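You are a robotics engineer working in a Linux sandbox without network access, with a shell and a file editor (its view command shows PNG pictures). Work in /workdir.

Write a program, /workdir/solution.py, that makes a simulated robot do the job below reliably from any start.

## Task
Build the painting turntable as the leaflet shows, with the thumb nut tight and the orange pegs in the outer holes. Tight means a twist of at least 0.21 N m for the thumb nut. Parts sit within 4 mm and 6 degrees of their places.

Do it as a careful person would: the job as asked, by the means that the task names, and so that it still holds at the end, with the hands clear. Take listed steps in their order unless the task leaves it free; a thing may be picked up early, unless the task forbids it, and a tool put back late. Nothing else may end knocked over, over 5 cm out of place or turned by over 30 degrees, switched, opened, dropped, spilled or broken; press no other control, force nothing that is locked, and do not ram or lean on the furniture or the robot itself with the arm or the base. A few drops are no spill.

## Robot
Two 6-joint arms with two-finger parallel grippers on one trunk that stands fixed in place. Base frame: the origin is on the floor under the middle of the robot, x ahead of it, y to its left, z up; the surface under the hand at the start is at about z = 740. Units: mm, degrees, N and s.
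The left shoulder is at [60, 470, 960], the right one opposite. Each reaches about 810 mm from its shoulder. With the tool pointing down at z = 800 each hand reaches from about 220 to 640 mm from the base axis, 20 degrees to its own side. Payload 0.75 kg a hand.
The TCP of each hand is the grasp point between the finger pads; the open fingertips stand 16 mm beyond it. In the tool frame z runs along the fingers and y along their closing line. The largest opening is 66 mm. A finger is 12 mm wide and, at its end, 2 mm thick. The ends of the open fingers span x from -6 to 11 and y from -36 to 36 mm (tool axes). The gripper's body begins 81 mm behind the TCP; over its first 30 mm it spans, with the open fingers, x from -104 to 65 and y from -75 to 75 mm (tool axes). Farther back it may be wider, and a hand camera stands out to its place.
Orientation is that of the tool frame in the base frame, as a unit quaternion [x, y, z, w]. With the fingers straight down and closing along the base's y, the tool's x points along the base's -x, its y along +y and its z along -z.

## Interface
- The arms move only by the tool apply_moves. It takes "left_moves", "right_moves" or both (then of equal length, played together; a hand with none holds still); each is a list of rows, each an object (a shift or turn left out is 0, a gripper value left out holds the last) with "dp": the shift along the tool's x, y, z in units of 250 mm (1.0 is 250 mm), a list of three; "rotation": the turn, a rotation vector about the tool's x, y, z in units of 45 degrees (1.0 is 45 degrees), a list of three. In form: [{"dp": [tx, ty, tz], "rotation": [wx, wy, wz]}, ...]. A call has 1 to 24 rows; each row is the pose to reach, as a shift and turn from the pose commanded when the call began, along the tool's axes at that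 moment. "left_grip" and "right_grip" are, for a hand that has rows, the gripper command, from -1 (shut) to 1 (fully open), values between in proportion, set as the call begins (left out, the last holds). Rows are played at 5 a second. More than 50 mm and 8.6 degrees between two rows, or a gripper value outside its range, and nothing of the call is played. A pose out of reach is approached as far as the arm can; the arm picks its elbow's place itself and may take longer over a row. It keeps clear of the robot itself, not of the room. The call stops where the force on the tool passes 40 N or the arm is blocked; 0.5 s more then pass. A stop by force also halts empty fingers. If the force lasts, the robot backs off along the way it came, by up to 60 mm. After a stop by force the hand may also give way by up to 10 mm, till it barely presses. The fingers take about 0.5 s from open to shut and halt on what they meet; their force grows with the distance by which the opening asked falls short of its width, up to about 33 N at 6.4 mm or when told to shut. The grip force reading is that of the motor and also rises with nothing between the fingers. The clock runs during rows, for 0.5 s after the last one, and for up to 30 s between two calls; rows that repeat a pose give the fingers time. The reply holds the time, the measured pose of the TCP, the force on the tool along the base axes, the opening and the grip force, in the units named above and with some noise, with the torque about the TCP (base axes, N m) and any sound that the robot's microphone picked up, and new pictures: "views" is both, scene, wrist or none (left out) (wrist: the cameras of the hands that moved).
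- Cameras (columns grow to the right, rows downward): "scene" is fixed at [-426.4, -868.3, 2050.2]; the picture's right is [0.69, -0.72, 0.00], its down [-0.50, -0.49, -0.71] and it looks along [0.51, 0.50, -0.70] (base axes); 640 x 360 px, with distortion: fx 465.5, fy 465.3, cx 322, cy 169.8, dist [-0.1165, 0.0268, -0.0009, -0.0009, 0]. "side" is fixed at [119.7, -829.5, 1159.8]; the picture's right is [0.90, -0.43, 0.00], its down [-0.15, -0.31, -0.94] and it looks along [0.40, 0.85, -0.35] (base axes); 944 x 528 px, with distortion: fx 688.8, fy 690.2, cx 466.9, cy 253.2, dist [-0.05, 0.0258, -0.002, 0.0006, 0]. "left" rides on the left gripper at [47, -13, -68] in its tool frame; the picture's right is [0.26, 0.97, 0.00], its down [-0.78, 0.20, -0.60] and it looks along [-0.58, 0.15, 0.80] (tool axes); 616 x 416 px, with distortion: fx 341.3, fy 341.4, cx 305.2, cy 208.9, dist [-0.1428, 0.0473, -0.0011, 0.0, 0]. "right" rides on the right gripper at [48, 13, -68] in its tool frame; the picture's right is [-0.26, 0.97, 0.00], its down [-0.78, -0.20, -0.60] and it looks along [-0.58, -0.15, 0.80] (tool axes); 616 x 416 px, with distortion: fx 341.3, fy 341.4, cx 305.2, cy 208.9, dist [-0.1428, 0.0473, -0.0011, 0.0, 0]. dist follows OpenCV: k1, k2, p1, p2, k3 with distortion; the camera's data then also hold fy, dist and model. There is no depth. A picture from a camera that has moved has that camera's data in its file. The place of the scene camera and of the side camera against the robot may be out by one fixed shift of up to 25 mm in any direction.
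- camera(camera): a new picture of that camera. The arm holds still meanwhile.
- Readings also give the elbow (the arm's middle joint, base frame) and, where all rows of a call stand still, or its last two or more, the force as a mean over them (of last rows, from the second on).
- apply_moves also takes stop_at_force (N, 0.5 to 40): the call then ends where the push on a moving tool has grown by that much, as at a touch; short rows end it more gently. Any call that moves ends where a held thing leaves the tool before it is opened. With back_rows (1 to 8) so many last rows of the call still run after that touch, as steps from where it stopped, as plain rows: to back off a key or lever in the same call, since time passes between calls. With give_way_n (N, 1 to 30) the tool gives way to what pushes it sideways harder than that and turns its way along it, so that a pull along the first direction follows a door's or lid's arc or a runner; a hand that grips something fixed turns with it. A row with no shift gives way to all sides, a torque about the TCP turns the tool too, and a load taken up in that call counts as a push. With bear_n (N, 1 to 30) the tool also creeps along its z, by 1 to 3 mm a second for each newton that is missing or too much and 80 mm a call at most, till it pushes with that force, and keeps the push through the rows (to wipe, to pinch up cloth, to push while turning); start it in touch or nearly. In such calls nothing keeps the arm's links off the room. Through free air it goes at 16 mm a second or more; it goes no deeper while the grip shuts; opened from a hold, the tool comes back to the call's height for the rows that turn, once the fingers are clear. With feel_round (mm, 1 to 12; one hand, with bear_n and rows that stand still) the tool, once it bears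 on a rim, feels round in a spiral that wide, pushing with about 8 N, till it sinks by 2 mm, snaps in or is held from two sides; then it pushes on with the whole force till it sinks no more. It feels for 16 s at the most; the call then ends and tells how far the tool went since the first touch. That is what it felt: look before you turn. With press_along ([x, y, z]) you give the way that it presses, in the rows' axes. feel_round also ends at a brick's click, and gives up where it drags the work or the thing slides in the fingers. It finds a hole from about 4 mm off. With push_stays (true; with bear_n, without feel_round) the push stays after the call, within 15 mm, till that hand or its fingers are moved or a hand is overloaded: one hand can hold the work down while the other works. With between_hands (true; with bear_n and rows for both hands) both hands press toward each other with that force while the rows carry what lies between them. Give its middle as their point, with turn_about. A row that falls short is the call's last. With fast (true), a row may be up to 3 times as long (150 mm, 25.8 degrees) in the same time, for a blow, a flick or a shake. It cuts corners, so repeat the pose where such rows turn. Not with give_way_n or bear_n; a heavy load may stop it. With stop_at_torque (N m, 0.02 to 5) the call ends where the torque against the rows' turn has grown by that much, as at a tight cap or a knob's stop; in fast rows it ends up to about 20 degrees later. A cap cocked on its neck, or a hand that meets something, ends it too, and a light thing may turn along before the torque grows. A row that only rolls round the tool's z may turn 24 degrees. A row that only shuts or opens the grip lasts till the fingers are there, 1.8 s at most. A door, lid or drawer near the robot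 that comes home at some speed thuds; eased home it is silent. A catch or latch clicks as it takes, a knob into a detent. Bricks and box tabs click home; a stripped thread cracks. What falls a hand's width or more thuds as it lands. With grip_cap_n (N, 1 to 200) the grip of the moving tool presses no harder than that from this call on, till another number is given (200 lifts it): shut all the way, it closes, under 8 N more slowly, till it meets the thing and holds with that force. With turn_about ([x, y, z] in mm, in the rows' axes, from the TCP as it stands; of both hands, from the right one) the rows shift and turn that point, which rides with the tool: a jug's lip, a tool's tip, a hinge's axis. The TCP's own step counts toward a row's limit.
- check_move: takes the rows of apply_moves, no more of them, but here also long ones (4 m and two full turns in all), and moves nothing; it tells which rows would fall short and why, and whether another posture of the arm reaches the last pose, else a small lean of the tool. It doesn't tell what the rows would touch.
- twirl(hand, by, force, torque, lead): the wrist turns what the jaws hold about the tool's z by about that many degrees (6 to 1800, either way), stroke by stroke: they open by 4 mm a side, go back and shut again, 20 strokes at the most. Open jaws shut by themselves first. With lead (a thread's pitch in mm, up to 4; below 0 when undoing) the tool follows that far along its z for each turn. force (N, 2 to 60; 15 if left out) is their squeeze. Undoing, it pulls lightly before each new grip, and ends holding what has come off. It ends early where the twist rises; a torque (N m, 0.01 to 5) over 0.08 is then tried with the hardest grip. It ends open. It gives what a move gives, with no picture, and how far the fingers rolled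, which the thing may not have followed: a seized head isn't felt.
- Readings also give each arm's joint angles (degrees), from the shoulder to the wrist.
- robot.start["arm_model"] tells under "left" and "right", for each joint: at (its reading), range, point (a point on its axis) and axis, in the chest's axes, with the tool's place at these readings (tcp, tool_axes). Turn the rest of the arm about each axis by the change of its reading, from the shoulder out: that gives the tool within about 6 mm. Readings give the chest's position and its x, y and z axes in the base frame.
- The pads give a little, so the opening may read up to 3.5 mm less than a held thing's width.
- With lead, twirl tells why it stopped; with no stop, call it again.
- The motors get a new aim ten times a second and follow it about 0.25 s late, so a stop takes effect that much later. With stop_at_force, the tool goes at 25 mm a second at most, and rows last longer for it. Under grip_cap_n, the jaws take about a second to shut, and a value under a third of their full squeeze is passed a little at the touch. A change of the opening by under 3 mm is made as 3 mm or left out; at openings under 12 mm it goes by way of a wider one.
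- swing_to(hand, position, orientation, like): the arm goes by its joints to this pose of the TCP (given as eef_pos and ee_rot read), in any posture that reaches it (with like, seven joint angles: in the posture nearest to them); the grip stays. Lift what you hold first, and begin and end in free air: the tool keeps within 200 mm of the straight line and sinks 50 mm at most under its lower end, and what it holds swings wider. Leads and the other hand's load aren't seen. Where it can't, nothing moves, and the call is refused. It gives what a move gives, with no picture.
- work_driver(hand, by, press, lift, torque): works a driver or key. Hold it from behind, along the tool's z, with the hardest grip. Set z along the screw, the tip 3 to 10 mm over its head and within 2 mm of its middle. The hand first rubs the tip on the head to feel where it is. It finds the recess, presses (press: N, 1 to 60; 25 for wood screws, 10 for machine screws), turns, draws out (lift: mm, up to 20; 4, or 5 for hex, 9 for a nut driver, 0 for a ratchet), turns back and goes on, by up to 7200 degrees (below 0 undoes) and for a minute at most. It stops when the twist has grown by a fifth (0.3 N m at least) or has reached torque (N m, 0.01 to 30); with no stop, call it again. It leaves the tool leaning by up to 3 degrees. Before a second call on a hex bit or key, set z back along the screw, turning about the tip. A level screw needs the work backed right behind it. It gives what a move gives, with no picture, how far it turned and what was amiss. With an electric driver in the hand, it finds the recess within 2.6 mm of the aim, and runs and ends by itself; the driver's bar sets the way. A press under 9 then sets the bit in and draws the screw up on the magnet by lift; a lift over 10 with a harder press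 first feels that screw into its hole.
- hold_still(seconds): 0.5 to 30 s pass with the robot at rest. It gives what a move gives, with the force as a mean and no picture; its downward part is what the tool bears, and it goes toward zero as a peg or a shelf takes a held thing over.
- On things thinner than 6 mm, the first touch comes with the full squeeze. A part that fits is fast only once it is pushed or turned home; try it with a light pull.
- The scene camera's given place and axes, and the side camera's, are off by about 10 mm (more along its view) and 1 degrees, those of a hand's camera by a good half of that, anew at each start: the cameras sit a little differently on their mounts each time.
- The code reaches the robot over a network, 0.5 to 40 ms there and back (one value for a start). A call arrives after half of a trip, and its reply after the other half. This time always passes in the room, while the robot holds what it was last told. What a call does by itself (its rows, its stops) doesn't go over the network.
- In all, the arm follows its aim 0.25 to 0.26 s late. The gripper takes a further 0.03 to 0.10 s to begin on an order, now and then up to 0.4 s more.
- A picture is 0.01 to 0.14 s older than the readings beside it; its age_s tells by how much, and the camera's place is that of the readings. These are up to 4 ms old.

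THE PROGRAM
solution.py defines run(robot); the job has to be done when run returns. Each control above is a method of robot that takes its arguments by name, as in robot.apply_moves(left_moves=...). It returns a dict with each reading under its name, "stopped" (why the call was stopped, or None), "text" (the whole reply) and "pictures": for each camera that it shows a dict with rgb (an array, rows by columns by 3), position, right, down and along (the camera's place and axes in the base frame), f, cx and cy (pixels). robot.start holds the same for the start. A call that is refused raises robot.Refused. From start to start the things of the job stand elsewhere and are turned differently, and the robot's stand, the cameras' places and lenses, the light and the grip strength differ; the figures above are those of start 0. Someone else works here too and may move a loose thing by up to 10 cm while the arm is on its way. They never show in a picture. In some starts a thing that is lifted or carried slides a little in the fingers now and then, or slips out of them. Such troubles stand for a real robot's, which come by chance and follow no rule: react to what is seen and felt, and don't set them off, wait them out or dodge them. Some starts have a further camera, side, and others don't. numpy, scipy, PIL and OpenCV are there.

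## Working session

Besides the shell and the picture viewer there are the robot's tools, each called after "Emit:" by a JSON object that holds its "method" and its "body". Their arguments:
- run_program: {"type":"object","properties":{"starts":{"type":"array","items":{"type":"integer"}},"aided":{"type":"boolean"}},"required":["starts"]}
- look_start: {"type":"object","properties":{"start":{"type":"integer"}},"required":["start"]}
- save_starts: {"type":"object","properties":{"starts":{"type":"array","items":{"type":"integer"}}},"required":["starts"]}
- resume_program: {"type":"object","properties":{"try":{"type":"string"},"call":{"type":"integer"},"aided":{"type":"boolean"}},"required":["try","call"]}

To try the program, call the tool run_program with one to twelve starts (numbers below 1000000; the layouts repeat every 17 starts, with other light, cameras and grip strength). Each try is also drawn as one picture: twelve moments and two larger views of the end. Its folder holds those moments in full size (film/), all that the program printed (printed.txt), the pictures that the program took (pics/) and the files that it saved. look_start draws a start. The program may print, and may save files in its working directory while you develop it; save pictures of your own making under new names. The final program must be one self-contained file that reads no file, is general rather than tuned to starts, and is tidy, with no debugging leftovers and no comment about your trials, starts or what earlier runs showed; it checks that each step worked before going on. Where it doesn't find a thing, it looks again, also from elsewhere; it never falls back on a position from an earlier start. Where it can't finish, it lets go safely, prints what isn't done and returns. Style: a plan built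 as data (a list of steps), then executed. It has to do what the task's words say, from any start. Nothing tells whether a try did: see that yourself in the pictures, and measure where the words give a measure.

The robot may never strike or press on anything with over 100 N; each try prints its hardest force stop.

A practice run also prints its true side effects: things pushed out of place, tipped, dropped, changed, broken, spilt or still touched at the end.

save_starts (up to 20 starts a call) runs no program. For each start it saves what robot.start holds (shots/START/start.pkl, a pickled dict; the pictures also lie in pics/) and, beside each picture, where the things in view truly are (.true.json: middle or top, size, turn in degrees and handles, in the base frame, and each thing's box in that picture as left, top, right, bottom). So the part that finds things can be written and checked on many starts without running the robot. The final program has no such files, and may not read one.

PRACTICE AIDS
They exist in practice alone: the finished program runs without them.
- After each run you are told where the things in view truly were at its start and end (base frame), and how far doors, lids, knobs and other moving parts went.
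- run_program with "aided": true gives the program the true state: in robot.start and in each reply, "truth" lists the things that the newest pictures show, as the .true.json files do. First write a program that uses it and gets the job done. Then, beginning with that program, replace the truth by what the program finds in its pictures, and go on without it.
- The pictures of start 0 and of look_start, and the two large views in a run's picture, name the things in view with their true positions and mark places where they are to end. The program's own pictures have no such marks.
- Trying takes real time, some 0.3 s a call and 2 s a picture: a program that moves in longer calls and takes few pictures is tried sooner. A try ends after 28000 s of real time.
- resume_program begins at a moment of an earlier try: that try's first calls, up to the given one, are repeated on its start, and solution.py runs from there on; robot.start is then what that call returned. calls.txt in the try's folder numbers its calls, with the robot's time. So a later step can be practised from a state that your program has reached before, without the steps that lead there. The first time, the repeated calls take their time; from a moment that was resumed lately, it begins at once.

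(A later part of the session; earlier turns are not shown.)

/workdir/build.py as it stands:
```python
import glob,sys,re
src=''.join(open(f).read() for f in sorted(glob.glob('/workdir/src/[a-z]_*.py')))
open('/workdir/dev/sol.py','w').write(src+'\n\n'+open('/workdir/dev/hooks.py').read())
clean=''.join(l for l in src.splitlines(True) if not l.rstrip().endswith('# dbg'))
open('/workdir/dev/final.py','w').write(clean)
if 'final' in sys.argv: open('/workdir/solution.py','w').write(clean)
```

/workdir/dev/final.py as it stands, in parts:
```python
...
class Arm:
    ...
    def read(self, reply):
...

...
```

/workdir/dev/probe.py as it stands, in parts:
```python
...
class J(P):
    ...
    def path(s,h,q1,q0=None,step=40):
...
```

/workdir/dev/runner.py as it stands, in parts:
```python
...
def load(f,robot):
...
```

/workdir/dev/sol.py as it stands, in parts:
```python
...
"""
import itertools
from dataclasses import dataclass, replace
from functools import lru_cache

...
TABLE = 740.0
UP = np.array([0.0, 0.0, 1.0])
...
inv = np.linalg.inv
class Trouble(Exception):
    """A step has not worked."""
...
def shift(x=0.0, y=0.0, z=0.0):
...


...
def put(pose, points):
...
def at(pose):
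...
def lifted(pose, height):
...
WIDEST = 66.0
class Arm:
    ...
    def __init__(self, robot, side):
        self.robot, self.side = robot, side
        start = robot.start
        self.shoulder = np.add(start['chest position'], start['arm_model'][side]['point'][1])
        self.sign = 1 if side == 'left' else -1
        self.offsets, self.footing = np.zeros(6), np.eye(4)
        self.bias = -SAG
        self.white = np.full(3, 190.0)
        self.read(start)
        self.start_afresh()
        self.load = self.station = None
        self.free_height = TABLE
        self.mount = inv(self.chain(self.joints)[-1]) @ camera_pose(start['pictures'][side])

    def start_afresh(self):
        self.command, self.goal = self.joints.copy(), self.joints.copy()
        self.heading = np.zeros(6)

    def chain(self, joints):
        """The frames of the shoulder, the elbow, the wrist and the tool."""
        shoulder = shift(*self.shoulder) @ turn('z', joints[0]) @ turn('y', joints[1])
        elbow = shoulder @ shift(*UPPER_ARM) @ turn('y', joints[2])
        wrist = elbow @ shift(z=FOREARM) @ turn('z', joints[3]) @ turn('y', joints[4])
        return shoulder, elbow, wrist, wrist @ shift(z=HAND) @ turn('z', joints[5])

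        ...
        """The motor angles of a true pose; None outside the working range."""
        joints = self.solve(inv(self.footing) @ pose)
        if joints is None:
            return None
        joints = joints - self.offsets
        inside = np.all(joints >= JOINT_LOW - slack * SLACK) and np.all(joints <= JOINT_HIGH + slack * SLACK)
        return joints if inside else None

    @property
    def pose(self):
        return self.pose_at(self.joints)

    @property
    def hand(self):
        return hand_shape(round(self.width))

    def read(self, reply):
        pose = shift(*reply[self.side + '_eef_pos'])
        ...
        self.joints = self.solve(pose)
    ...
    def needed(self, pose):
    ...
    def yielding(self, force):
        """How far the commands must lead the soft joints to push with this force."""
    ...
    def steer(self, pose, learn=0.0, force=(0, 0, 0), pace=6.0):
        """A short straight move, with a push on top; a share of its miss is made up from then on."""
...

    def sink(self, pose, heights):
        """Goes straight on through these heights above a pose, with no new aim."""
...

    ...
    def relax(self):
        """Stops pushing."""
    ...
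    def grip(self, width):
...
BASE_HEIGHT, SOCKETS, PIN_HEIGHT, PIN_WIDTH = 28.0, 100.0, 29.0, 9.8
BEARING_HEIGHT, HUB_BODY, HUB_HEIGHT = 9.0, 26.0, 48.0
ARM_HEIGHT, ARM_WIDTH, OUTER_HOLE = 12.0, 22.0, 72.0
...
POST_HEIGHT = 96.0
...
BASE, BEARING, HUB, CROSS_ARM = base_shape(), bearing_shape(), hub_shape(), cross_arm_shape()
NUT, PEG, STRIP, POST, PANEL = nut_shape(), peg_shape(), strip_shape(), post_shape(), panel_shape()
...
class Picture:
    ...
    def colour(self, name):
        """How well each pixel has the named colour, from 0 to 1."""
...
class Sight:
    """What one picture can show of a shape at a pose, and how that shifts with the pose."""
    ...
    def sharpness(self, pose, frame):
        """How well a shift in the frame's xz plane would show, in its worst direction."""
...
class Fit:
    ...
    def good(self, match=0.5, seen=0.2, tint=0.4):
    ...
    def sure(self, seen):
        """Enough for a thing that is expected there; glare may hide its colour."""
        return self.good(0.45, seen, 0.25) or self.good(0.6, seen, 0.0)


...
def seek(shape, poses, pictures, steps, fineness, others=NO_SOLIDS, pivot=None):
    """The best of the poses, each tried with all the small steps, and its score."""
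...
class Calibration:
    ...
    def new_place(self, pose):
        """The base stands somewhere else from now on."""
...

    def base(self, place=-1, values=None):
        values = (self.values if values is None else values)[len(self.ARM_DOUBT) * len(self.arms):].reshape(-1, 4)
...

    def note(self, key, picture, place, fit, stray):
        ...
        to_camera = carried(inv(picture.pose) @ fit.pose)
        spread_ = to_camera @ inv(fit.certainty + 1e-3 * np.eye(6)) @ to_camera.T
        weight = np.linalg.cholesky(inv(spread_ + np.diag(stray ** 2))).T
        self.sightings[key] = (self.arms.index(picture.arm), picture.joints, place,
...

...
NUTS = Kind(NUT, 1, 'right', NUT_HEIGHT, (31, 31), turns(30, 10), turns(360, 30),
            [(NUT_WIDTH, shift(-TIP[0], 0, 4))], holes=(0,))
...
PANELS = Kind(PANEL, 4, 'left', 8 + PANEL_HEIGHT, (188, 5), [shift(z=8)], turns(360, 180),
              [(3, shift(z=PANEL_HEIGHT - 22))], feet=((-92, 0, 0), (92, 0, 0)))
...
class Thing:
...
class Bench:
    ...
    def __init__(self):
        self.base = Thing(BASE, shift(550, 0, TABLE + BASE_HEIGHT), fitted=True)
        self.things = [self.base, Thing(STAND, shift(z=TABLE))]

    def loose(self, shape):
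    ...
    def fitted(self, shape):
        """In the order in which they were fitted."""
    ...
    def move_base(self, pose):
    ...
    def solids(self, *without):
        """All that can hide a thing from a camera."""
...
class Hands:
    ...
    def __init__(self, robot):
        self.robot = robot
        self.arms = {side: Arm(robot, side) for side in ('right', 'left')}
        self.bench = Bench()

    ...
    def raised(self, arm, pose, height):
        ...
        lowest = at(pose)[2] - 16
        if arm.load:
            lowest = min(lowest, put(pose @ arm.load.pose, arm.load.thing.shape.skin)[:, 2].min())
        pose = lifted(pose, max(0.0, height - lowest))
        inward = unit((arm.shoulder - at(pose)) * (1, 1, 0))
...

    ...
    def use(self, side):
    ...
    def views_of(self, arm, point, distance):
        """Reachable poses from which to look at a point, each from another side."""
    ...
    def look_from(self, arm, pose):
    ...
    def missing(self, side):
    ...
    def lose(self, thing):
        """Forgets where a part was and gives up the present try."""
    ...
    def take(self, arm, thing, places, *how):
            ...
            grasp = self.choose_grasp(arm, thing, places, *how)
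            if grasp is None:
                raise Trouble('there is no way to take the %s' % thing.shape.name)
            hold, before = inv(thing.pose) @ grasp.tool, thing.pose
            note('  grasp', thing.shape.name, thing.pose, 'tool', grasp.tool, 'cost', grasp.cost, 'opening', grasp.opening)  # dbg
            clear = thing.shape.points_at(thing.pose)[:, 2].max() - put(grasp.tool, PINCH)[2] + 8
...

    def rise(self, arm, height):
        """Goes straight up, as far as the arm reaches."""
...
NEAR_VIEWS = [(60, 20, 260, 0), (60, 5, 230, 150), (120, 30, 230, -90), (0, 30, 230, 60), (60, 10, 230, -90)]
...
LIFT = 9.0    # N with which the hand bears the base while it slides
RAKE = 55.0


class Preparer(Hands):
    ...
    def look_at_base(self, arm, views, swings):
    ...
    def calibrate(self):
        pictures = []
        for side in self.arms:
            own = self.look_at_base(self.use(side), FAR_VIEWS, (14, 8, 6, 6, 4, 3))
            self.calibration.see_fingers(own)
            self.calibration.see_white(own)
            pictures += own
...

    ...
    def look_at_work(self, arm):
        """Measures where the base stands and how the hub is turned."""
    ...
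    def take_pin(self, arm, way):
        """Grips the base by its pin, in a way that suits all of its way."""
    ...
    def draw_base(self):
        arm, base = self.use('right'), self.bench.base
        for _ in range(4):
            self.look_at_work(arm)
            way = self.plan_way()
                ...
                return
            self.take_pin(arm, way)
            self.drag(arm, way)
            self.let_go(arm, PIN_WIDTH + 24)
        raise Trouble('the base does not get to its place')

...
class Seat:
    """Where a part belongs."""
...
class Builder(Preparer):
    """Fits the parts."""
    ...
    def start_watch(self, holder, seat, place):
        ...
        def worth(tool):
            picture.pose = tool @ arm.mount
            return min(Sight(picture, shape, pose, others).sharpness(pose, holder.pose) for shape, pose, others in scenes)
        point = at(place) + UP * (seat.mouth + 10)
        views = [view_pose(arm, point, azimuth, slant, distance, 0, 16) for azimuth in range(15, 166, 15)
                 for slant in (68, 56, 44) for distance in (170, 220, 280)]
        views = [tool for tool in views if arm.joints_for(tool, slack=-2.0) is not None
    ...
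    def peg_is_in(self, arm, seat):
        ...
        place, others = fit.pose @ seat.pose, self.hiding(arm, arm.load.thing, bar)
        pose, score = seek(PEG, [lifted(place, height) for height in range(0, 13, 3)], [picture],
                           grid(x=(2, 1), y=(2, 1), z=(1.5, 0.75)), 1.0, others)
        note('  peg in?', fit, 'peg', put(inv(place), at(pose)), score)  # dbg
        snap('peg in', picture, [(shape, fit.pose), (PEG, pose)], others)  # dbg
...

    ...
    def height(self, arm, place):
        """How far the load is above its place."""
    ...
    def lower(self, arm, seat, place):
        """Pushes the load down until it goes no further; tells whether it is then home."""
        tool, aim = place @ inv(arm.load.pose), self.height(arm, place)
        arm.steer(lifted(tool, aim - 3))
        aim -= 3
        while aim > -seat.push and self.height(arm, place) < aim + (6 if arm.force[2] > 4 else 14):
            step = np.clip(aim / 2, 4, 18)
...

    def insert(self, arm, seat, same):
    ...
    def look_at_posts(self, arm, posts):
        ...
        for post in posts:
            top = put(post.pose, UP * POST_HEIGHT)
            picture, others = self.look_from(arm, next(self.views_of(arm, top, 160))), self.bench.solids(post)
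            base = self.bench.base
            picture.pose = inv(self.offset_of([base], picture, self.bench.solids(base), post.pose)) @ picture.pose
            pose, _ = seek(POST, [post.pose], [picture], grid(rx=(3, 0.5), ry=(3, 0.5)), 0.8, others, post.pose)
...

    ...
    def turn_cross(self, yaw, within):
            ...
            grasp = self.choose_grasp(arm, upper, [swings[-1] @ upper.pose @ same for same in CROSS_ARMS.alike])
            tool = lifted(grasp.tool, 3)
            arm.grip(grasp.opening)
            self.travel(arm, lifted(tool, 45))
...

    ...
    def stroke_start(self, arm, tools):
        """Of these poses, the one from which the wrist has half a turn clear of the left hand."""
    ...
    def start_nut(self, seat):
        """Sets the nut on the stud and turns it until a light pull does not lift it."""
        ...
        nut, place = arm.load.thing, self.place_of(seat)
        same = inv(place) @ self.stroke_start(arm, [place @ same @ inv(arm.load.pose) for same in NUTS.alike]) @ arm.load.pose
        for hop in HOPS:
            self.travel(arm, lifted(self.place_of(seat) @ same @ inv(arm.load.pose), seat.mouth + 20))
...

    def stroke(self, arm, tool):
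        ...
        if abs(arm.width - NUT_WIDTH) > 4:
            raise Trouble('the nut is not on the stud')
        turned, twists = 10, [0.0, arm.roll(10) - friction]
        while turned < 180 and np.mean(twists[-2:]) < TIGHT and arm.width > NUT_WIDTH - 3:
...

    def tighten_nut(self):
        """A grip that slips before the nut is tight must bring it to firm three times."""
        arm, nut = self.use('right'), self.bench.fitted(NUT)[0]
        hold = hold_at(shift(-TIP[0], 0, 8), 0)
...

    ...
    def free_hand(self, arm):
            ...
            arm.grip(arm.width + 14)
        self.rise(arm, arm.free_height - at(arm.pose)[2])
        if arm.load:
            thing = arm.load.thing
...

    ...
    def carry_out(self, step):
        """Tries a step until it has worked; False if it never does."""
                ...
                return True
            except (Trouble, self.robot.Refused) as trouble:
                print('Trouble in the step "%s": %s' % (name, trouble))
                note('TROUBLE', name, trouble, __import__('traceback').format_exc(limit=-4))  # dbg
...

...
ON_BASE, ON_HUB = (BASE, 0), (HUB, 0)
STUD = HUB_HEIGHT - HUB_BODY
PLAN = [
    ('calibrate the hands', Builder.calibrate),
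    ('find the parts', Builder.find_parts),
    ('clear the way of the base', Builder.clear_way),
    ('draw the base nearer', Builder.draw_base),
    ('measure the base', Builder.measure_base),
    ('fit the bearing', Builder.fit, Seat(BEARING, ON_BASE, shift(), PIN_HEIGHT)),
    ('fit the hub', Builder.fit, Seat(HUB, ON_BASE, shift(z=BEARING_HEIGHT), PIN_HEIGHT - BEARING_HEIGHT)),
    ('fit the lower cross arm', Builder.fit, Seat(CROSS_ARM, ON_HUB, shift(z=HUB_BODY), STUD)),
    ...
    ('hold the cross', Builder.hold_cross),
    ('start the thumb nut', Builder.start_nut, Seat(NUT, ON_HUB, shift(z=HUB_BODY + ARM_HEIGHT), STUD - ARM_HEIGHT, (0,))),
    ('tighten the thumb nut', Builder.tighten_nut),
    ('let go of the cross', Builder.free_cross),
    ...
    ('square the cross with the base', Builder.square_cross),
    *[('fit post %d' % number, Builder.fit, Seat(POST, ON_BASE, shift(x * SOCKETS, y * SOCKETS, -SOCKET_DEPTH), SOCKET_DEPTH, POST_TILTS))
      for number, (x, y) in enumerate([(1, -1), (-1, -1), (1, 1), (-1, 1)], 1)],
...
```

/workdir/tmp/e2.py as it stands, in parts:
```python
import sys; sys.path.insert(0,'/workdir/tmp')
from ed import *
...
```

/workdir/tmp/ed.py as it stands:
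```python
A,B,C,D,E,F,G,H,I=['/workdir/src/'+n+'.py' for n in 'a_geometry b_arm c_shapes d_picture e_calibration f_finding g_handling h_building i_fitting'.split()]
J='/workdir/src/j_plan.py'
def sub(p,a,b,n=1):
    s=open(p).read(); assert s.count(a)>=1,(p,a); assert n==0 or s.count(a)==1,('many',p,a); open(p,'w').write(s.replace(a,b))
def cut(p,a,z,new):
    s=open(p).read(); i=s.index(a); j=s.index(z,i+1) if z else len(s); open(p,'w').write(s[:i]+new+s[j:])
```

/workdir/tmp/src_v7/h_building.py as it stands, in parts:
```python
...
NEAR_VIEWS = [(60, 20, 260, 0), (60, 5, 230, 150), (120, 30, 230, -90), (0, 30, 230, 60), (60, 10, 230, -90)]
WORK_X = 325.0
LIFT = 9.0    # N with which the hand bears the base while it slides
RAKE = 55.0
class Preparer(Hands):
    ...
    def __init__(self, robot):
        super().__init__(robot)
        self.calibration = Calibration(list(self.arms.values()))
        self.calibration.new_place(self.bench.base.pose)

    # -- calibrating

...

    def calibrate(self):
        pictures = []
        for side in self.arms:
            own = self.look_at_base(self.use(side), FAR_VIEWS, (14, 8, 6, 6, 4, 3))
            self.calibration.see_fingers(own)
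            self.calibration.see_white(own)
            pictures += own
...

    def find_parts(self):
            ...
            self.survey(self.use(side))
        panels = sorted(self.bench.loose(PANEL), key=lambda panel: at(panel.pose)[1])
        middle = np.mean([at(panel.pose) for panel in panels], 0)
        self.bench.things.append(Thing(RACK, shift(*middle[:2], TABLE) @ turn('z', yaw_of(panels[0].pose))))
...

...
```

```bash
cd /workdir && cat > tmp/e3.py <<'E'
import sys; sys.path.insert(0,'/workdir/tmp')
from ed import *
sub(A,"import itertools\n","import itertools\nfrom contextlib import suppress\n")
sub(B,"""        self.start_afresh()
        self.load""","""        self.command, self.goal, self.heading = self.joints.copy(), self.joints.copy(), np.zeros(6)
        self.load""")
cut(B,"    def start_afresh(self):","    def chain(","")
sub(B,"""                self.start_afresh()
""","""                self.command = self.joints - self.yielding(self.force)
""")
sub(B,'''    def sink(self, pose, heights):''','''    def dip(self, pose):
        """Steers to a pose as the beginning of a move straight down."""
        self.goal = self.needed(lifted(pose, 10))
        self.steer(pose)

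    def sink(self, pose, heights):''')
sub(I,"""        tool, aim = place @ inv(arm.load.pose), self.height(arm, place)
        arm.steer(lifted(tool, aim - 3))
        aim -= 3
""","""        tool, aim = place @ inv(arm.load.pose), self.height(arm, place) - 3
        arm.dip(lifted(tool, aim))
""")
sub(D,'''        """Enough for a thing that is expected there; glare may hide its colour."""
        return self.good(0.45, seen, 0.25) or self.good(0.6, seen, 0.0)''','''        """Enough for a thing that is expected there; shade may hide its edges, and glare its colour."""
        return any(self.good(match, seen, tint) for match, tint in ((0.35, 0.7), (0.45, 0.25), (0.6, 0.0)))''')
sub(H,"""        arm, base = self.use('right'), self.bench.base
        for _ in range(4):
""","""        \"\"\"The last stretch gets a new, steeper grip, which keeps the hand clear of the robot's stand.\"\"\"
        arm, base = self.use('right'), self.bench.base
        for _ in range(5):
""")
sub(H,"""                return
            self.take_pin(arm, way)
""","""                return
            if len(way) > 2 * LAST_STRETCH:
                way = way[:-LAST_STRETCH]
            self.take_pin(arm, way)
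""")
sub(H,"RAKE = 55.0\n","LAST_STRETCH = 9    # steps of 7 mm\nRAKE = 55.0\n")
sub(I,"""        if arm.load:
            arm.grip(0)
            if arm.width""","""        with suppress(Trouble):
            arm.relax()
        if arm.load:
            arm.grip(0)
            if arm.width""")
sub(I,"""        self.rise(arm, arm.free_height - at(arm.pose)[2])
""","""        with suppress(Trouble):
            self.rise(arm, arm.free_height - at(arm.pose)[2])
""")
sub(I,"""            raise Trouble('the nut is not on the stud')
""","""            self.lose(self.bench.fitted(NUT)[0])
""")
sub(I,'''    def tighten_nut(self):
        """A grip that slips before the nut is tight must bring it to firm three times."""
''','''    def tighten_nut(self, seat):
        """A grip that slips before the nut is tight must bring it to firm three times."""
        if not self.bench.fitted(NUT):
            self.start_nut(seat)
''')
sub(J,"""Builder.start_nut, Seat(NUT, ON_HUB, shift(z=HUB_BODY + ARM_HEIGHT), STUD - ARM_HEIGHT, (0,))),
    ('tighten the thumb nut', Builder.tighten_nut),""","""Builder.start_nut, NUT_SEAT),
    ('tighten the thumb nut', Builder.tighten_nut, NUT_SEAT),""")
sub(J,"PLAN = [","NUT_SEAT = Seat(NUT, ON_HUB, shift(z=HUB_BODY + ARM_HEIGHT), STUD - ARM_HEIGHT, (0,))\nPLAN = [")
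E
python3 tmp/e3.py && python3 build.py && grep -n "start_afresh" src/*.py; ls runs/056_start45/state_12* runs/056_start46/state_24*
cat > tmp/nut2.py <<'E'
import sol
def tell(tag):
    T=b.arms['right'].reply.get('truth') or b.arms['left'].reply.get('truth')
    print(tag,[(t.get('name'),t.get('turn')) if isinstance(t,dict) else t for t in (T or []) if 'nut' in str(t) or 'hub' in str(t)])
for i in range(12,19):
    print(i,b.carry_out(PLAN[i]))
    if i in (13,15,17,18):
        arm=b.use('right'); b.look_at_work(arm); T=arm.reply.get('truth'); print(i,[t for t in T if 'nut' in str(t) or 'hub' in str(t)])
E
f=$(ls runs/056_start45/state_12_*); echo "{\"state\":\"/workdir/$f\",\"script\":\"/workdir/tmp/nut2.py\"}" > dev/cfg.json; cat dev/cfg.json
```

```text
runs/056_start45/state_12_601.pkl
runs/056_start46/state_24_1050.pkl
{"state":"/workdir/runs/056_start45/state_12_601.pkl","script":"/workdir/tmp/nut2.py"}
```

Emit:
{"method": "resume_program", "body": {"try": "056_start45", "call": 601, "aided": true}}

```text
start 45: the program ran to its end; ended at 1495 s after 214 calls; force stops 0; side effects: none; picture: runs/058_start45/film.png
truly, at the start (base frame, mm): 
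truly, at the end (base frame, mm): ball bearing middle [328.0, 45.0, 772.0], turned -6.0 degrees; turntable hub middle [328.0, 44.0, 801.0], turned 83.0 degrees; cross arm middle [328.0, 44.0, 809.0], turned 85.0 degrees; cross arm middle [328.0, 44.0, 809.0], turned 174.0 degrees; canvas peg middle [335.0, 115.0, 820.0], turned -151.0 degrees; grooved post middle [392.0, 338.0, 788.0], turned -84.0 degrees; splash panel middle [533.0, 306.0, 788.0], turned -25.0 degrees; canvas peg middle [322.0, -28.0, 820.0], turned -81.0 degrees; grooved post middle [431.0, 399.0, 788.0], turned -57.0 degrees; splash panel middle [518.0, 273.0, 788.0], turned -25.0 degrees; canvas peg middle [256.0, 52.0, 820.0], turned -79.0 degrees; grooved post middle [500.0, 401.0, 788.0], turned -68.0 degrees; splash panel middle [503.0, 241.0, 788.0], turned -25.0 degrees; canvas peg middle [400.0, 36.0, 820.0], turned -160.0 degrees; grooved post middle [682.0, 377.0, 788.0], turned -80.0 degrees; splash panel middle [488.0, 208.0, 788.0], turned -25.0 degrees
12 True
13 True
13 [{'name': 'turntable hub', 'centre': [328.0, 45.0, 801.0], 'size': [58.0, 58.0, 48.0], 'yaw': 101.0, 'tilt': 0, 'foot_top_z': [777.0, 825.0]}]
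14 True
15 True
15 [{'name': 'turntable hub', 'centre': [328.0, 45.0, 801.0], 'size': [58.0, 58.0, 48.0], 'yaw': 104.0, 'tilt': 0, 'foot_top_z': [777.0, 825.0]}]
16 True
17 True
17 [{'name': 'turntable hub', 'centre': [328.0, 45.0, 801.0], 'size': [58.0, 58.0, 48.0], 'yaw': 102.0, 'tilt': 0, 'foot_top_z': [777.0, 825.0]}]
18 True
18 [{'name': 'turntable hub', 'centre': [328.0, 44.0, 801.0], 'size': [58.0, 58.0, 48.0], 'yaw': 83.0, 'tilt': 0, 'foot_top_z': [777.0, 825.0]}]
```

```bash
cd /workdir && echo "b.arms['right'].grip(44)" > tmp/noop.py && echo '{"state":"/workdir/runs/053_start49/state_12_558.pkl","script":"/workdir/tmp/noop.py"}' > dev/cfg.json
```

```text
(no output)
```

Emit:
{"method": "resume_program", "body": {"try": "053_start49", "call": 558}}

```text
start 49: the program ran to its end; ended at 1049 s after 1 calls; force stops 0; side effects: spin arm is still touched; picture: runs/059_start49/film.png
truly, at the start (base frame, mm): 
truly, at the end (base frame, mm): turntable hub middle [332.0, 44.0, 801.0], turned 10.0 degrees; cross arm middle [333.0, 44.0, 809.0], turned 101.0 degrees; cross arm middle [332.0, 44.0, 809.0], turned 10.0 degrees; canvas peg middle [532.0, -317.0, 756.0], turned 149.0 degrees; grooved post middle [457.0, 379.0, 788.0], turned -91.0 degrees; splash panel middle [528.0, 332.0, 788.0], turned 3.0 degrees; canvas peg middle [567.0, -374.0, 763.0], turned -90.0 degrees; grooved post middle [526.0, 419.0, 788.0], turned -90.0 degrees; splash panel middle [530.0, 296.0, 788.0], turned 3.0 degrees; canvas peg middle [612.0, -374.0, 763.0], turned -90.0 degrees; grooved post middle [726.0, 353.0, 788.0], turned -97.0 degrees; splash panel middle [532.0, 260.0, 788.0], turned 3.0 degrees; canvas peg middle [686.0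, -134.0, 756.0], turned -56.0 degrees; grooved post middle [793.0, 262.0, 788.0], turned -128.0 degrees; splash panel middle [534.0, 224.0, 788.0], turned 3.0 degrees; thumb nut middle [332.0, 45.0, 823.0], turned -79.0 degrees
```

View /workdir/runs/056_start39/film.png

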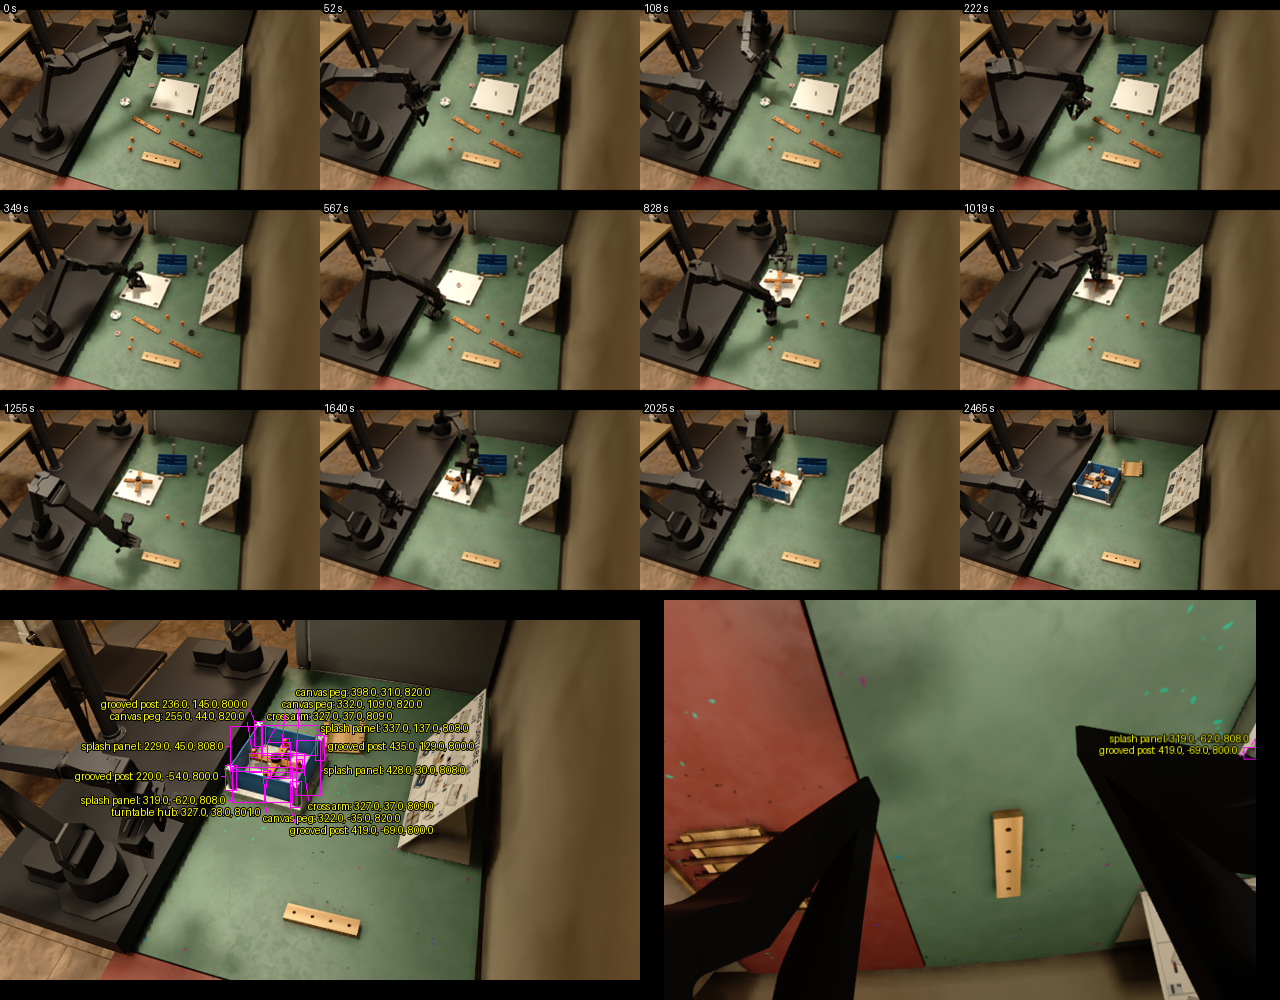

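```bash
cd /workdir && awk 'length>120 && !/# dbg/ {print FILENAME": "FNR": "length}' src/*.py; python3 - <<'E'
import ast,collections,re
s=open('/workdir/dev/final.py').read(); t=ast.parse(s)
names=collections.Counter(re.findall(r'[A-Za-z_]\w*',s))
for n in ast.walk(t):
    if isinstance(n,(ast.FunctionDef,ast.ClassDef)) and names[n.name]<2: print('unused def',n.name)
    if isinstance(n,ast.Name) and isinstance(n.ctx,ast.Store) and names[n.id]<2: print('unused name',n.id)
for f in ast.walk(t):
    if isinstance(f,ast.FunctionDef):
        st={n.id for n in ast.walk(f) if isinstance(n,ast.Name) and isinstance(n.ctx,ast.Store)}|{a.arg for a in f.args.args}
        ld={n.id for n in ast.walk(f) if isinstance(n,ast.Name) and isinstance(n.ctx,ast.Load)}
        if st-ld-{'_','self'}: print(f.name,st-ld-{'_','self'})
print(len(s.splitlines()),len(s))
E
```

```text
src/i_fitting.py: 106: 122
src/i_fitting.py: 314: 126
src/j_plan.py: 31: 138
peg_is_in {'score'}
2253 104288
```

```bash
cd /workdir && cat > tmp/e4.py <<'E'
import sys; sys.path.insert(0,'/workdir/tmp')
from ed import *
# base search
sub(H,"WORK_X = 325.0\n","BASE_SEARCH = [(550, 0), (550, 150), (550, -150), (420, 80), (420, -80)]    # where the cameras are aimed in turn\nWORK_X = 325.0\n")
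sub(H,"""        self.calibration.new_place(self.bench.base.pose)

    # -- calibrating""","""        self.search = itertools.cycle(BASE_SEARCH)

    # -- calibrating""")
sub(H,"""    def calibrate(self):
        pictures = []
""","""    def calibrate(self):
        if not self.calibration.knows_base:
            self.calibration.new_place(shift(*next(self.search)))
            self.bench.move_base(self.calibration.base())
        pictures = []
""")
sub(E,"""    def base(self, place=-1""","""    @property
    def knows_base(self):
        return any(place is not None for _, _, place, _, _ in self.sightings.values())

    def base(self, place=-1""")
sub(F,"Thing(BASE, shift(550, 0, TABLE + BASE_HEIGHT), fitted=True)","Thing(BASE, np.eye(4), fitted=True)")
sub(E,"spread_ =","scatter =")
sub(E,"inv(spread_ +","inv(scatter +")
sub(H,"""        panels = sorted(self.bench.loose(PANEL), key=lambda panel: at(panel.pose)[1])
""","""        if PANELS in self.missing('left'):
            raise Trouble('the rack with the panels is not seen')
        panels = self.bench.loose(PANEL)
""")
sub(I,"""            top = put(post.pose, UP * POST_HEIGHT)
            picture, others = self.look_from(arm, next(self.views_of(arm, top, 160))), self.bench.solids(post)
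            base = self.bench.base
""","""            view = next(self.views_of(arm, put(post.pose, UP * POST_HEIGHT), 160), None)
            if view is None:
                continue
            picture, others, base = self.look_from(arm, view), self.bench.solids(post), self.bench.base
""")
sub(I,"""            tool = lifted(grasp.tool, 3)
""","""            if grasp is None:
                raise Trouble('there is no way to take hold of the cross')
            tool = lifted(grasp.tool, 3)
""")
sub(I,"""            except (Trouble, self.robot.Refused) as trouble:
                print('Trouble in""","""            except Exception as trouble:    # a Trouble, a refused call or a measurement that makes no sense
                print('Trouble in""")
sub(I,"""            except (Trouble, self.robot.Refused) as trouble:
                print('The %s hand""","""            except Exception as trouble:
                print('The %s hand""")
sub(I,"        pose, score = seek(PEG, [lifted(place, height) for height in range(0, 13, 3)], [picture],\n                           grid","        pose, _ = seek(PEG, [lifted(place, height) for height in range(0, 13, 3)], [picture],\n                       grid")
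sub(I,"put(inv(place), at(pose)), score)","put(inv(place), at(pose)))")
sub(I,"""            return min(Sight(picture, shape, pose, others).sharpness(pose, holder.pose) for shape, pose, others in scenes)
""","""            return min(Sight(picture, shape, pose, others).sharpness(pose, holder.pose)
                       for shape, pose, others in scenes)

""")
sub(I,"""        same = inv(place) @ self.stroke_start(arm, [place @ same @ inv(arm.load.pose) for same in NUTS.alike]) @ arm.load.pose
""","""        tools = [place @ same @ inv(arm.load.pose) for same in NUTS.alike]
        same = inv(place) @ self.stroke_start(arm, tools) @ arm.load.pose
""")
sub(J,"""Builder.fit, Seat(POST, ON_BASE,""","""Builder.fit,
       Seat(POST, ON_BASE,""")
sub(G,"""        self.robot = robot
        self.arms""","""        self.arms""")
E
python3 tmp/e4.py && python3 build.py && awk 'length>120 && !/# dbg/ {print FILENAME": "FNR": "length}' src/*.py; grep -n "self.robot" src/*.py | cut -c1-140; sed -n '/def measure_base/,$p' src/h_building.py
```

```text
src/b_arm.py:26:        self.robot, self.side = robot, side
src/b_arm.py:97:            self.read(self.robot.apply_moves(**{self.side + '_moves': rows}, **options))
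    def measure_base(self):
        self.calibration.new_place(self.bench.base.pose)
        for side, swings in (('right', (4, 2)), ('left', (4, 2))):
            arm = self.use(side)
            arm.grip(WIDEST)
            self.look_at_base(arm, NEAR_VIEWS, swings)
```

```bash
cd /workdir && python3 - <<'E'
import sys; sys.path.insert(0,'/workdir/tmp')
from ed import *
sub(H,"""        for side, swings in (('right', (4, 2)), ('left', (4, 2))):
            arm = self.use(side)
            arm.grip(WIDEST)
            self.look_at_base(arm, NEAR_VIEWS, swings)""","""        for side in self.arms:
            arm = self.use(side)
            arm.grip(WIDEST)
            self.look_at_base(arm, NEAR_VIEWS, (4, 2))""")
E
echo '{"tries":4}' > dev/cfg.json && python3 build.py && cp -r src tmp/src_v8 && python3 -c "
import sys; sys.path.insert(0,'dev'); import sol,pickle,itertools; pickle.dumps(itertools.cycle([1])); print(len(sol.PLAN))"
```

```text
28
<string>:2: DeprecationWarning: Pickle, copy, and deepcopy support will be removed from itertools in Python 3.14.
```

Emit:
{"method": "run_program", "body": {"starts": [59,75,71,66,67,64,60,74,61]}}

```text
start 59: the program ran to its end; ended at 2253 s after 1238 calls; force stops 0; side effects: none; picture: runs/060_start59/film.png
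truly, at the start (base frame, mm): 
truly, at the end (base frame, mm): ball bearing middle [326.0, 51.0, 772.0], turned -62.0 degrees; turntable hub middle [326.0, 51.0, 801.0], turned -8.0 degrees; cross arm middle [326.0, 50.0, 809.0], turned -96.0 degrees; cross arm middle [326.0, 50.0, 809.0], turned -8.0 degrees; canvas peg middle [334.0, 121.0, 820.0], turned -116.0 degrees; grooved post middle [413.0, -61.0, 800.0], turned 83.0 degrees; splash panel middle [314.0, -49.0, 808.0], turned 173.0 degrees; canvas peg middle [254.0, 60.0, 820.0], turned 119.0 degrees; grooved post middle [214.0, -36.0, 800.0], turned 173.0 degrees; splash panel middle [426.0, 37.0, 808.0], turned -97.0 degrees; canvas peg middle [318.0, -22.0, 820.0], turned -32.0 degrees; grooved post middle [438.0, 137.0, 800.0], turned 83.0 degrees; splash panel middle [228.0, 63.0, 808.0], turned -97.0 degrees; canvas peg middle [397.0, 40.0, 820.0], turned -16.0 degrees; grooved post middle [240.0, 163.0, 800.0], turned -97.0 degrees; splash panel middle [340.0, 149.0, 808.0], turned -7.0 degrees
done wall 2499 cpu 343 calls 1238

start 75: the program ran to its end; ended at 3141 s after 1603 calls; force stops 0; side effects: none; picture: runs/060_start75/film.png
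truly, at the start (base frame, mm): 
truly, at the end (base frame, mm): ball bearing middle [328.0, 17.0, 772.0], turned 67.0 degrees; turntable hub middle [328.0, 16.0, 801.0], turned 96.0 degrees; cross arm middle [328.0, 16.0, 809.0], turned -82.0 degrees; cross arm middle [328.0, 16.0, 809.0], turned 6.0 degrees; canvas peg middle [318.0, 87.0, 820.0], turned 77.0 degrees; grooved post middle [418.0, 126.0, 800.0], turned -174.0 degrees; splash panel middle [269.0, 222.0, 741.0], turned -23.0 degrees; canvas peg middle [337.0, -56.0, 820.0], turned -50.0 degrees; grooved post middle [437.0, -73.0, 800.0], turned -84.0 degrees; splash panel middle [308.0, 281.0, 743.0], turned -36.0 degrees; canvas peg middle [400.0, 24.0, 820.0], turned -29.0 degrees; grooved post middle [238.0, -92.0, 800.0], turned -174.0 degrees; splash panel middle [320.0, 293.0, 746.0], turned -51.0 degrees; canvas peg middle [256.0, 9.0, 820.0], turned -50.0 degrees; grooved post middle [219.0, 106.0, 800.0], turned -85.0 degrees; splash panel middle [325.0, 276.0, 759.0], turned -41.0 degrees
Trouble in the step "clear the way of the base": the bearing was not where it had been
Trouble in the step "fit panel 1": the panel was not where it had been
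Trouble in the step "fit panel 1": the panel was not where it had been
Trouble in the step "fit panel 1": the panel was not where it had been
Trouble in the step "fit panel 1": the panel was not where it had been
failed in step 23

start 71: the program ran to its end; ended at 546 s after 281 calls; force stops 0; side effects: none; picture: runs/060_start71/film.png
truly, at the start (base frame, mm): ball bearing middle [384.0, -469.0, 744.0], turned 37.0 degrees; turntable hub middle [537.0, -248.0, 764.0], turned -6.0 degrees; cross arm middle [554.0, -316.0, 746.0], turned -2.0 degrees; cross arm middle [611.0, -368.0, 746.0], turned -2.0 degrees; canvas peg middle [425.0, -310.0, 756.0], turned 44.0 degrees; grooved post middle [368.0, 333.0, 788.0], turned -104.0 degrees; splash panel middle [507.0, 270.0, 788.0], turned 15.0 degrees; canvas peg middle [548.0, -425.0, 763.0], turned -90.0 degrees; grooved post middle [584.0, 369.0, 788.0], turned -82.0 degrees; splash panel middle [517.0, 236.0, 788.0], turned 15.0 degrees; canvas peg middle [593.0, -425.0, 763.0], turned -90.0 degrees; grooved post middle [721.0, 258.0, 788.0], turned -94.0 degrees; splash panel middle [526.0, 201.0, 788.0], turned 15.0 degrees; canvas peg middle [558.0, -186.0, 756.0], turned 151.0 degrees; grooved post middle [785.0, 309.0, 788.0], turned -77.0 degrees; splash panel middle [535.0, 166.0, 788.0], turned 15.0 degrees
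truly, at the end (base frame, mm): ball bearing middle [330.0, -9.0, 772.0], turned 42.0 degrees; turntable hub middle [330.0, -9.0, 801.0], turned 16.0 degrees; cross arm middle [554.0, -316.0, 746.0], turned -2.0 degrees; cross arm middle [611.0, -368.0, 746.0], turned -2.0 degrees; canvas peg middle [425.0, -310.0, 756.0], turned 44.0 degrees; grooved post middle [368.0, 333.0, 788.0], turned -104.0 degrees; splash panel middle [507.0, 270.0, 788.0], turned 15.0 degrees; canvas peg middle [548.0, -425.0, 763.0], turned -90.0 degrees; grooved post middle [584.0, 369.0, 788.0], turned -82.0 degrees; splash panel middle [517.0, 236.0, 788.0], turned 15.0 degrees; canvas peg middle [593.0, -425.0, 763.0], turned -90.0 degrees; grooved post middle [721.0, 258.0, 788.0], turned -94.0 degrees; splash panel middle [526.0, 201.0, 788.0], turned 15.0 degrees; canvas peg middle [558.0, -186.0, 756.0], turned 151.0 degrees; grooved post middle [785.0, 309.0, 788.0], turned -77.0 degrees; splash panel middle [535.0, 166.0, 788.0], turned 15.0 degrees
Trouble in the step "fit the lower cross arm": no cross arm is at hand
Trouble in the step "fit the lower cross arm": no cross arm is at hand
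Trouble in the step "fit the lower cross arm": no cross arm is at hand
Trouble in the step "fit the lower cross arm": no cross arm is at hand
failed in step 7

start 66: the program ran to its end; ended at 2307 s after 1280 calls; force stops 0; side effects: none; picture: runs/060_start66/film.png
truly, at the start (base frame, mm): 
truly, at the end (base frame, mm): ball bearing middle [333.0, 52.0, 772.0], turned -14.0 degrees; turntable hub middle [333.0, 51.0, 801.0], turned -102.0 degrees; cross arm middle [333.0, 50.0, 809.0], turned 80.0 degrees; cross arm middle [333.0, 50.0, 809.0], turned -12.0 degrees; canvas peg middle [345.0, 121.0, 820.0], turned -91.0 degrees; grooved post middle [409.0, -69.0, 800.0], turned 78.0 degrees; splash panel middle [312.0, -48.0, 808.0], turned 168.0 degrees; canvas peg middle [320.0, -21.0, 820.0], turned -72.0 degrees; grooved post middle [213.0, -25.0, 800.0], turned -102.0 degrees; splash panel middle [430.0, 28.0, 808.0], turned 78.0 degrees; canvas peg middle [262.0, 65.0, 820.0], turned -53.0 degrees; grooved post middle [452.0, 127.0, 800.0], turned 168.0 degrees; splash panel middle [235.0, 71.0, 808.0], turned -102.0 degrees; canvas peg middle [403.0, 35.0, 820.0], turned -79.0 degrees; grooved post middle [256.0, 170.0, 800.0], turned -103.0 degrees; splash panel middle [355.0, 148.0, 808.0], turned -12.0 degrees
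done wall 2595 cpu 326 calls 1280

start 67: the program ran to its end; ended at 2384 s after 1315 calls; force stops 0; side effects: none; picture: runs/060_start67/film.png
truly, at the start (base frame, mm): 
truly, at the end (base frame, mm): ball bearing middle [331.0, 44.0, 772.0], turned 133.0 degrees; turntable hub middle [331.0, 43.0, 801.0], turned -1.0 degrees; cross arm middle [331.0, 42.0, 809.0], turned 91.0 degrees; cross arm middle [330.0, 42.0, 809.0], turned -1.0 degrees; canvas peg middle [331.0, -30.0, 820.0], turned -174.0 degrees; grooved post middle [429.0, -58.0, 800.0], turned -1.0 degrees; splash panel middle [330.0, -56.0, 808.0], turned -1.0 degrees; canvas peg middle [330.0, 114.0, 820.0], turned 40.0 degrees; grooved post middle [432.0, 142.0, 800.0], turned 179.0 degrees; splash panel middle [430.0, 43.0, 808.0], turned -91.0 degrees; canvas peg middle [258.0, 43.0, 820.0], turned -6.0 degrees; grooved post middle [229.0, -56.0, 800.0], turned -1.0 degrees; splash panel middle [231.0, 43.0, 808.0], turned -91.0 degrees; canvas peg middle [403.0, 41.0, 820.0], turned 90.0 degrees; grooved post middle [232.0, 145.0, 800.0], turned -90.0 degrees; splash panel middle [333.0, 144.0, 808.0], turned -1.0 degrees
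done wall 2702 cpu 350 calls 1315

start 64: the program ran to its end; ended at 2322 s after 1259 calls; force stops 0; side effects: none; picture: runs/060_start64/film.png
truly, at the start (base frame, mm): ball bearing middle [632.0, -272.0, 744.0], turned -168.0 degrees; turntable hub middle [331.0, -176.0, 764.0], turned -155.0 degrees; cross arm middle [501.0, -176.0, 746.0], turned 166.0 degrees; cross arm middle [571.0, -327.0, 746.0], turned 6.0 degrees; canvas peg middle [422.0, -450.0, 756.0], turned 109.0 degrees; grooved post middle [516.0, 436.0, 788.0], turned -107.0 degrees; splash panel middle [468.0, 295.0, 788.0], turned -9.0 degrees; canvas peg middle [539.0, -415.0, 763.0], turned -81.0 degrees; grooved post middle [598.0, 271.0, 788.0], turned -82.0 degrees; splash panel middle [463.0, 260.0, 788.0], turned -9.0 degrees; canvas peg middle [627.0, -155.0, 756.0], turned -114.0 degrees; grooved post middle [553.0, 362.0, 788.0], turned -80.0 degrees; splash panel middle [457.0, 224.0, 788.0], turned -9.0 degrees; canvas peg middle [643.0, -349.0, 749.0], turned 11.0 degrees; grooved post middle [793.0, 334.0, 788.0], turned -52.0 degrees; splash panel middle [452.0, 189.0, 788.0], turned -9.0 degrees
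truly, at the end (base frame, mm): ball bearing middle [327.0, 47.0, 772.0], turned -129.0 degrees; turntable hub middle [326.0, 46.0, 801.0], turned -94.0 degrees; cross arm middle [326.0, 46.0, 809.0], turned -92.0 degrees; cross arm middle [326.0, 46.0, 809.0], turned -4.0 degrees; canvas peg middle [329.0, 117.0, 820.0], turned -27.0 degrees; grooved post middle [421.0, -59.0, 800.0], turned -93.0 degrees; splash panel middle [322.0, -54.0, 808.0], turned 177.0 degrees; canvas peg middle [323.0, -26.0, 820.0], turned -40.0 degrees; grooved post middle [433.0, 141.0, 800.0], turned 177.0 degrees; splash panel middle [427.0, 39.0, 808.0], turned -93.0 degrees; canvas peg middle [398.0, 41.0, 820.0], turned -89.0 degrees; grooved post middle [221.0, -48.0, 800.0], turned -93.0 degrees; splash panel middle [228.0, 51.0, 808.0], turned -93.0 degrees; canvas peg middle [254.0, 51.0, 820.0], turned -34.0 degrees; grooved post middle [233.0, 152.0, 800.0], turned -93.0 degrees; splash panel middle [334.0, 146.0, 808.0], turned -3.0 degrees
done wall 2593 cpu 371 calls 1259

start 60: the program ran to its end; ended at 2232 s after 1231 calls; force stops 0; side effects: none; picture: runs/060_start60/film.png
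truly, at the start (base frame, mm): ball bearing middle [311.0, -164.0, 744.0], turned 114.0 degrees; turntable hub middle [333.0, -82.0, 764.0], turned -73.0 degrees; cross arm middle [614.0, -210.0, 746.0], turned 34.0 degrees; cross arm middle [543.0, -306.0, 746.0], turned 4.0 degrees; canvas peg middle [381.0, -346.0, 756.0], turned -3.0 degrees; grooved post middle [422.0, 382.0, 788.0], turned -67.0 degrees; splash panel middle [468.0, 285.0, 788.0], turned 2.0 degrees; canvas peg middle [529.0, -364.0, 749.0], turned 6.0 degrees; grooved post middle [617.0, 316.0, 788.0], turned -111.0 degrees; splash panel middle [469.0, 249.0, 788.0], turned 2.0 degrees; canvas peg middle [637.0, -382.0, 749.0], turned 165.0 degrees; grooved post middle [700.0, 269.0, 788.0], turned -57.0 degrees; splash panel middle [471.0, 213.0, 788.0], turned 2.0 degrees; canvas peg middle [736.0, -231.0, 756.0], turned -67.0 degrees; grooved post middle [672.0, 425.0, 788.0], turned -93.0 degrees; splash panel middle [472.0, 177.0, 788.0], turned 2.0 degrees
truly, at the end (base frame, mm): ball bearing middle [337.0, 34.0, 772.0], turned -31.0 degrees; turntable hub middle [337.0, 33.0, 801.0], turned 172.0 degrees; cross arm middle [337.0, 32.0, 809.0], turned 83.0 degrees; cross arm middle [337.0, 32.0, 809.0], turned -8.0 degrees; canvas peg middle [345.0, 103.0, 820.0], turned -116.0 degrees; grooved post middle [424.0, -78.0, 800.0], turned -97.0 degrees; splash panel middle [326.0, -67.0, 808.0], turned 173.0 degrees; canvas peg middle [328.0, -39.0, 820.0], turned -31.0 degrees; grooved post middle [226.0, -54.0, 800.0], turned -97.0 degrees; splash panel middle [437.0, 21.0, 808.0], turned 83.0 degrees; canvas peg middle [266.0, 43.0, 820.0], turned -105.0 degrees; grooved post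 middle [251.0, 145.0, 800.0], turned -97.0 degrees; splash panel middle [239.0, 44.0, 808.0], turned -97.0 degrees; canvas peg middle [408.0, 23.0, 820.0], turned -31.0 degrees; grooved post middle [449.0, 120.0, 800.0], turned 173.0 degrees; splash panel middle [351.0, 132.0, 808.0], turned -7.0 degrees
done wall 2570 cpu 322 calls 1231

start 74: the program ran to its end; ended at 2198 s after 1238 calls; force stops 0; side effects: none; picture: runs/060_start74/film.png
truly, at the start (base frame, mm): 
truly, at the end (base frame, mm): ball bearing middle [330.0, 48.0, 772.0], turned 162.0 degrees; turntable hub middle [330.0, 47.0, 801.0], turned -2.0 degrees; cross arm middle [330.0, 47.0, 809.0], turned -90.0 degrees; cross arm middle [330.0, 47.0, 809.0], turned -1.0 degrees; canvas peg middle [330.0, -25.0, 820.0], turned 6.0 degrees; grooved post middle [433.0, 144.0, 800.0], turned -92.0 degrees; splash panel middle [327.0, -53.0, 808.0], turned -2.0 degrees; canvas peg middle [330.0, 119.0, 820.0], turned -109.0 degrees; grooved post middle [426.0, -56.0, 800.0], turned -92.0 degrees; splash panel middle [430.0, 43.0, 808.0], turned -92.0 degrees; canvas peg middle [402.0, 45.0, 820.0], turned -27.0 degrees; grooved post middle [226.0, -49.0, 800.0], turned -2.0 degrees; splash panel middle [230.0, 50.0, 808.0], turned -92.0 degrees; canvas peg middle [257.0, 48.0, 820.0], turned -96.0 degrees; grooved post middle [233.0, 151.0, 800.0], turned -92.0 degrees; splash panel middle [334.0, 147.0, 808.0], turned 178.0 degrees
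done wall 2443 cpu 315 calls 1238

start 61: the program ran to its end; ended at 1664 s after 856 calls; force stops 0; side effects: none; picture: runs/060_start61/film.png
truly, at the start (base frame, mm): 
truly, at the end (base frame, mm): ball bearing middle [327.0, 47.0, 772.0], turned -100.0 degrees; turntable hub middle [327.0, 47.0, 801.0], turned 100.0 degrees; cross arm middle [327.0, 46.0, 809.0], turned 101.0 degrees; cross arm middle [327.0, 47.0, 809.0], turned 10.0 degrees; canvas peg middle [313.0, 117.0, 820.0], turned -160.0 degrees; grooved post middle [370.0, 316.0, 788.0], turned -118.0 degrees; splash panel middle [586.0, 300.0, 788.0], turned 17.0 degrees; canvas peg middle [342.0, -24.0, 820.0], turned -53.0 degrees; grooved post middle [424.0, 291.0, 788.0], turned -114.0 degrees; splash panel middle [596.0, 266.0, 788.0], turned 17.0 degrees; canvas peg middle [256.0, 34.0, 820.0], turned -33.0 degrees; grooved post middle [562.0, 415.0, 788.0], turned -100.0 degrees; splash panel middle [606.0, 231.0, 788.0], turned 17.0 degrees; canvas peg middle [661.0, -184.0, 749.0], turned -168.0 degrees; grooved post middle [621.0, 429.0, 788.0], turned -106.0 degrees; splash panel middle [617.0, 197.0, 788.0], turned 17.0 degrees
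Trouble in the step "fit peg 4": the peg was not where it had been
Trouble in the step "fit peg 4": there is no way to take the peg
Trouble in the step "fit peg 4": there is no way to take the peg
Trouble in the step "fit peg 4": there is no way to take the peg
failed in step 17
```

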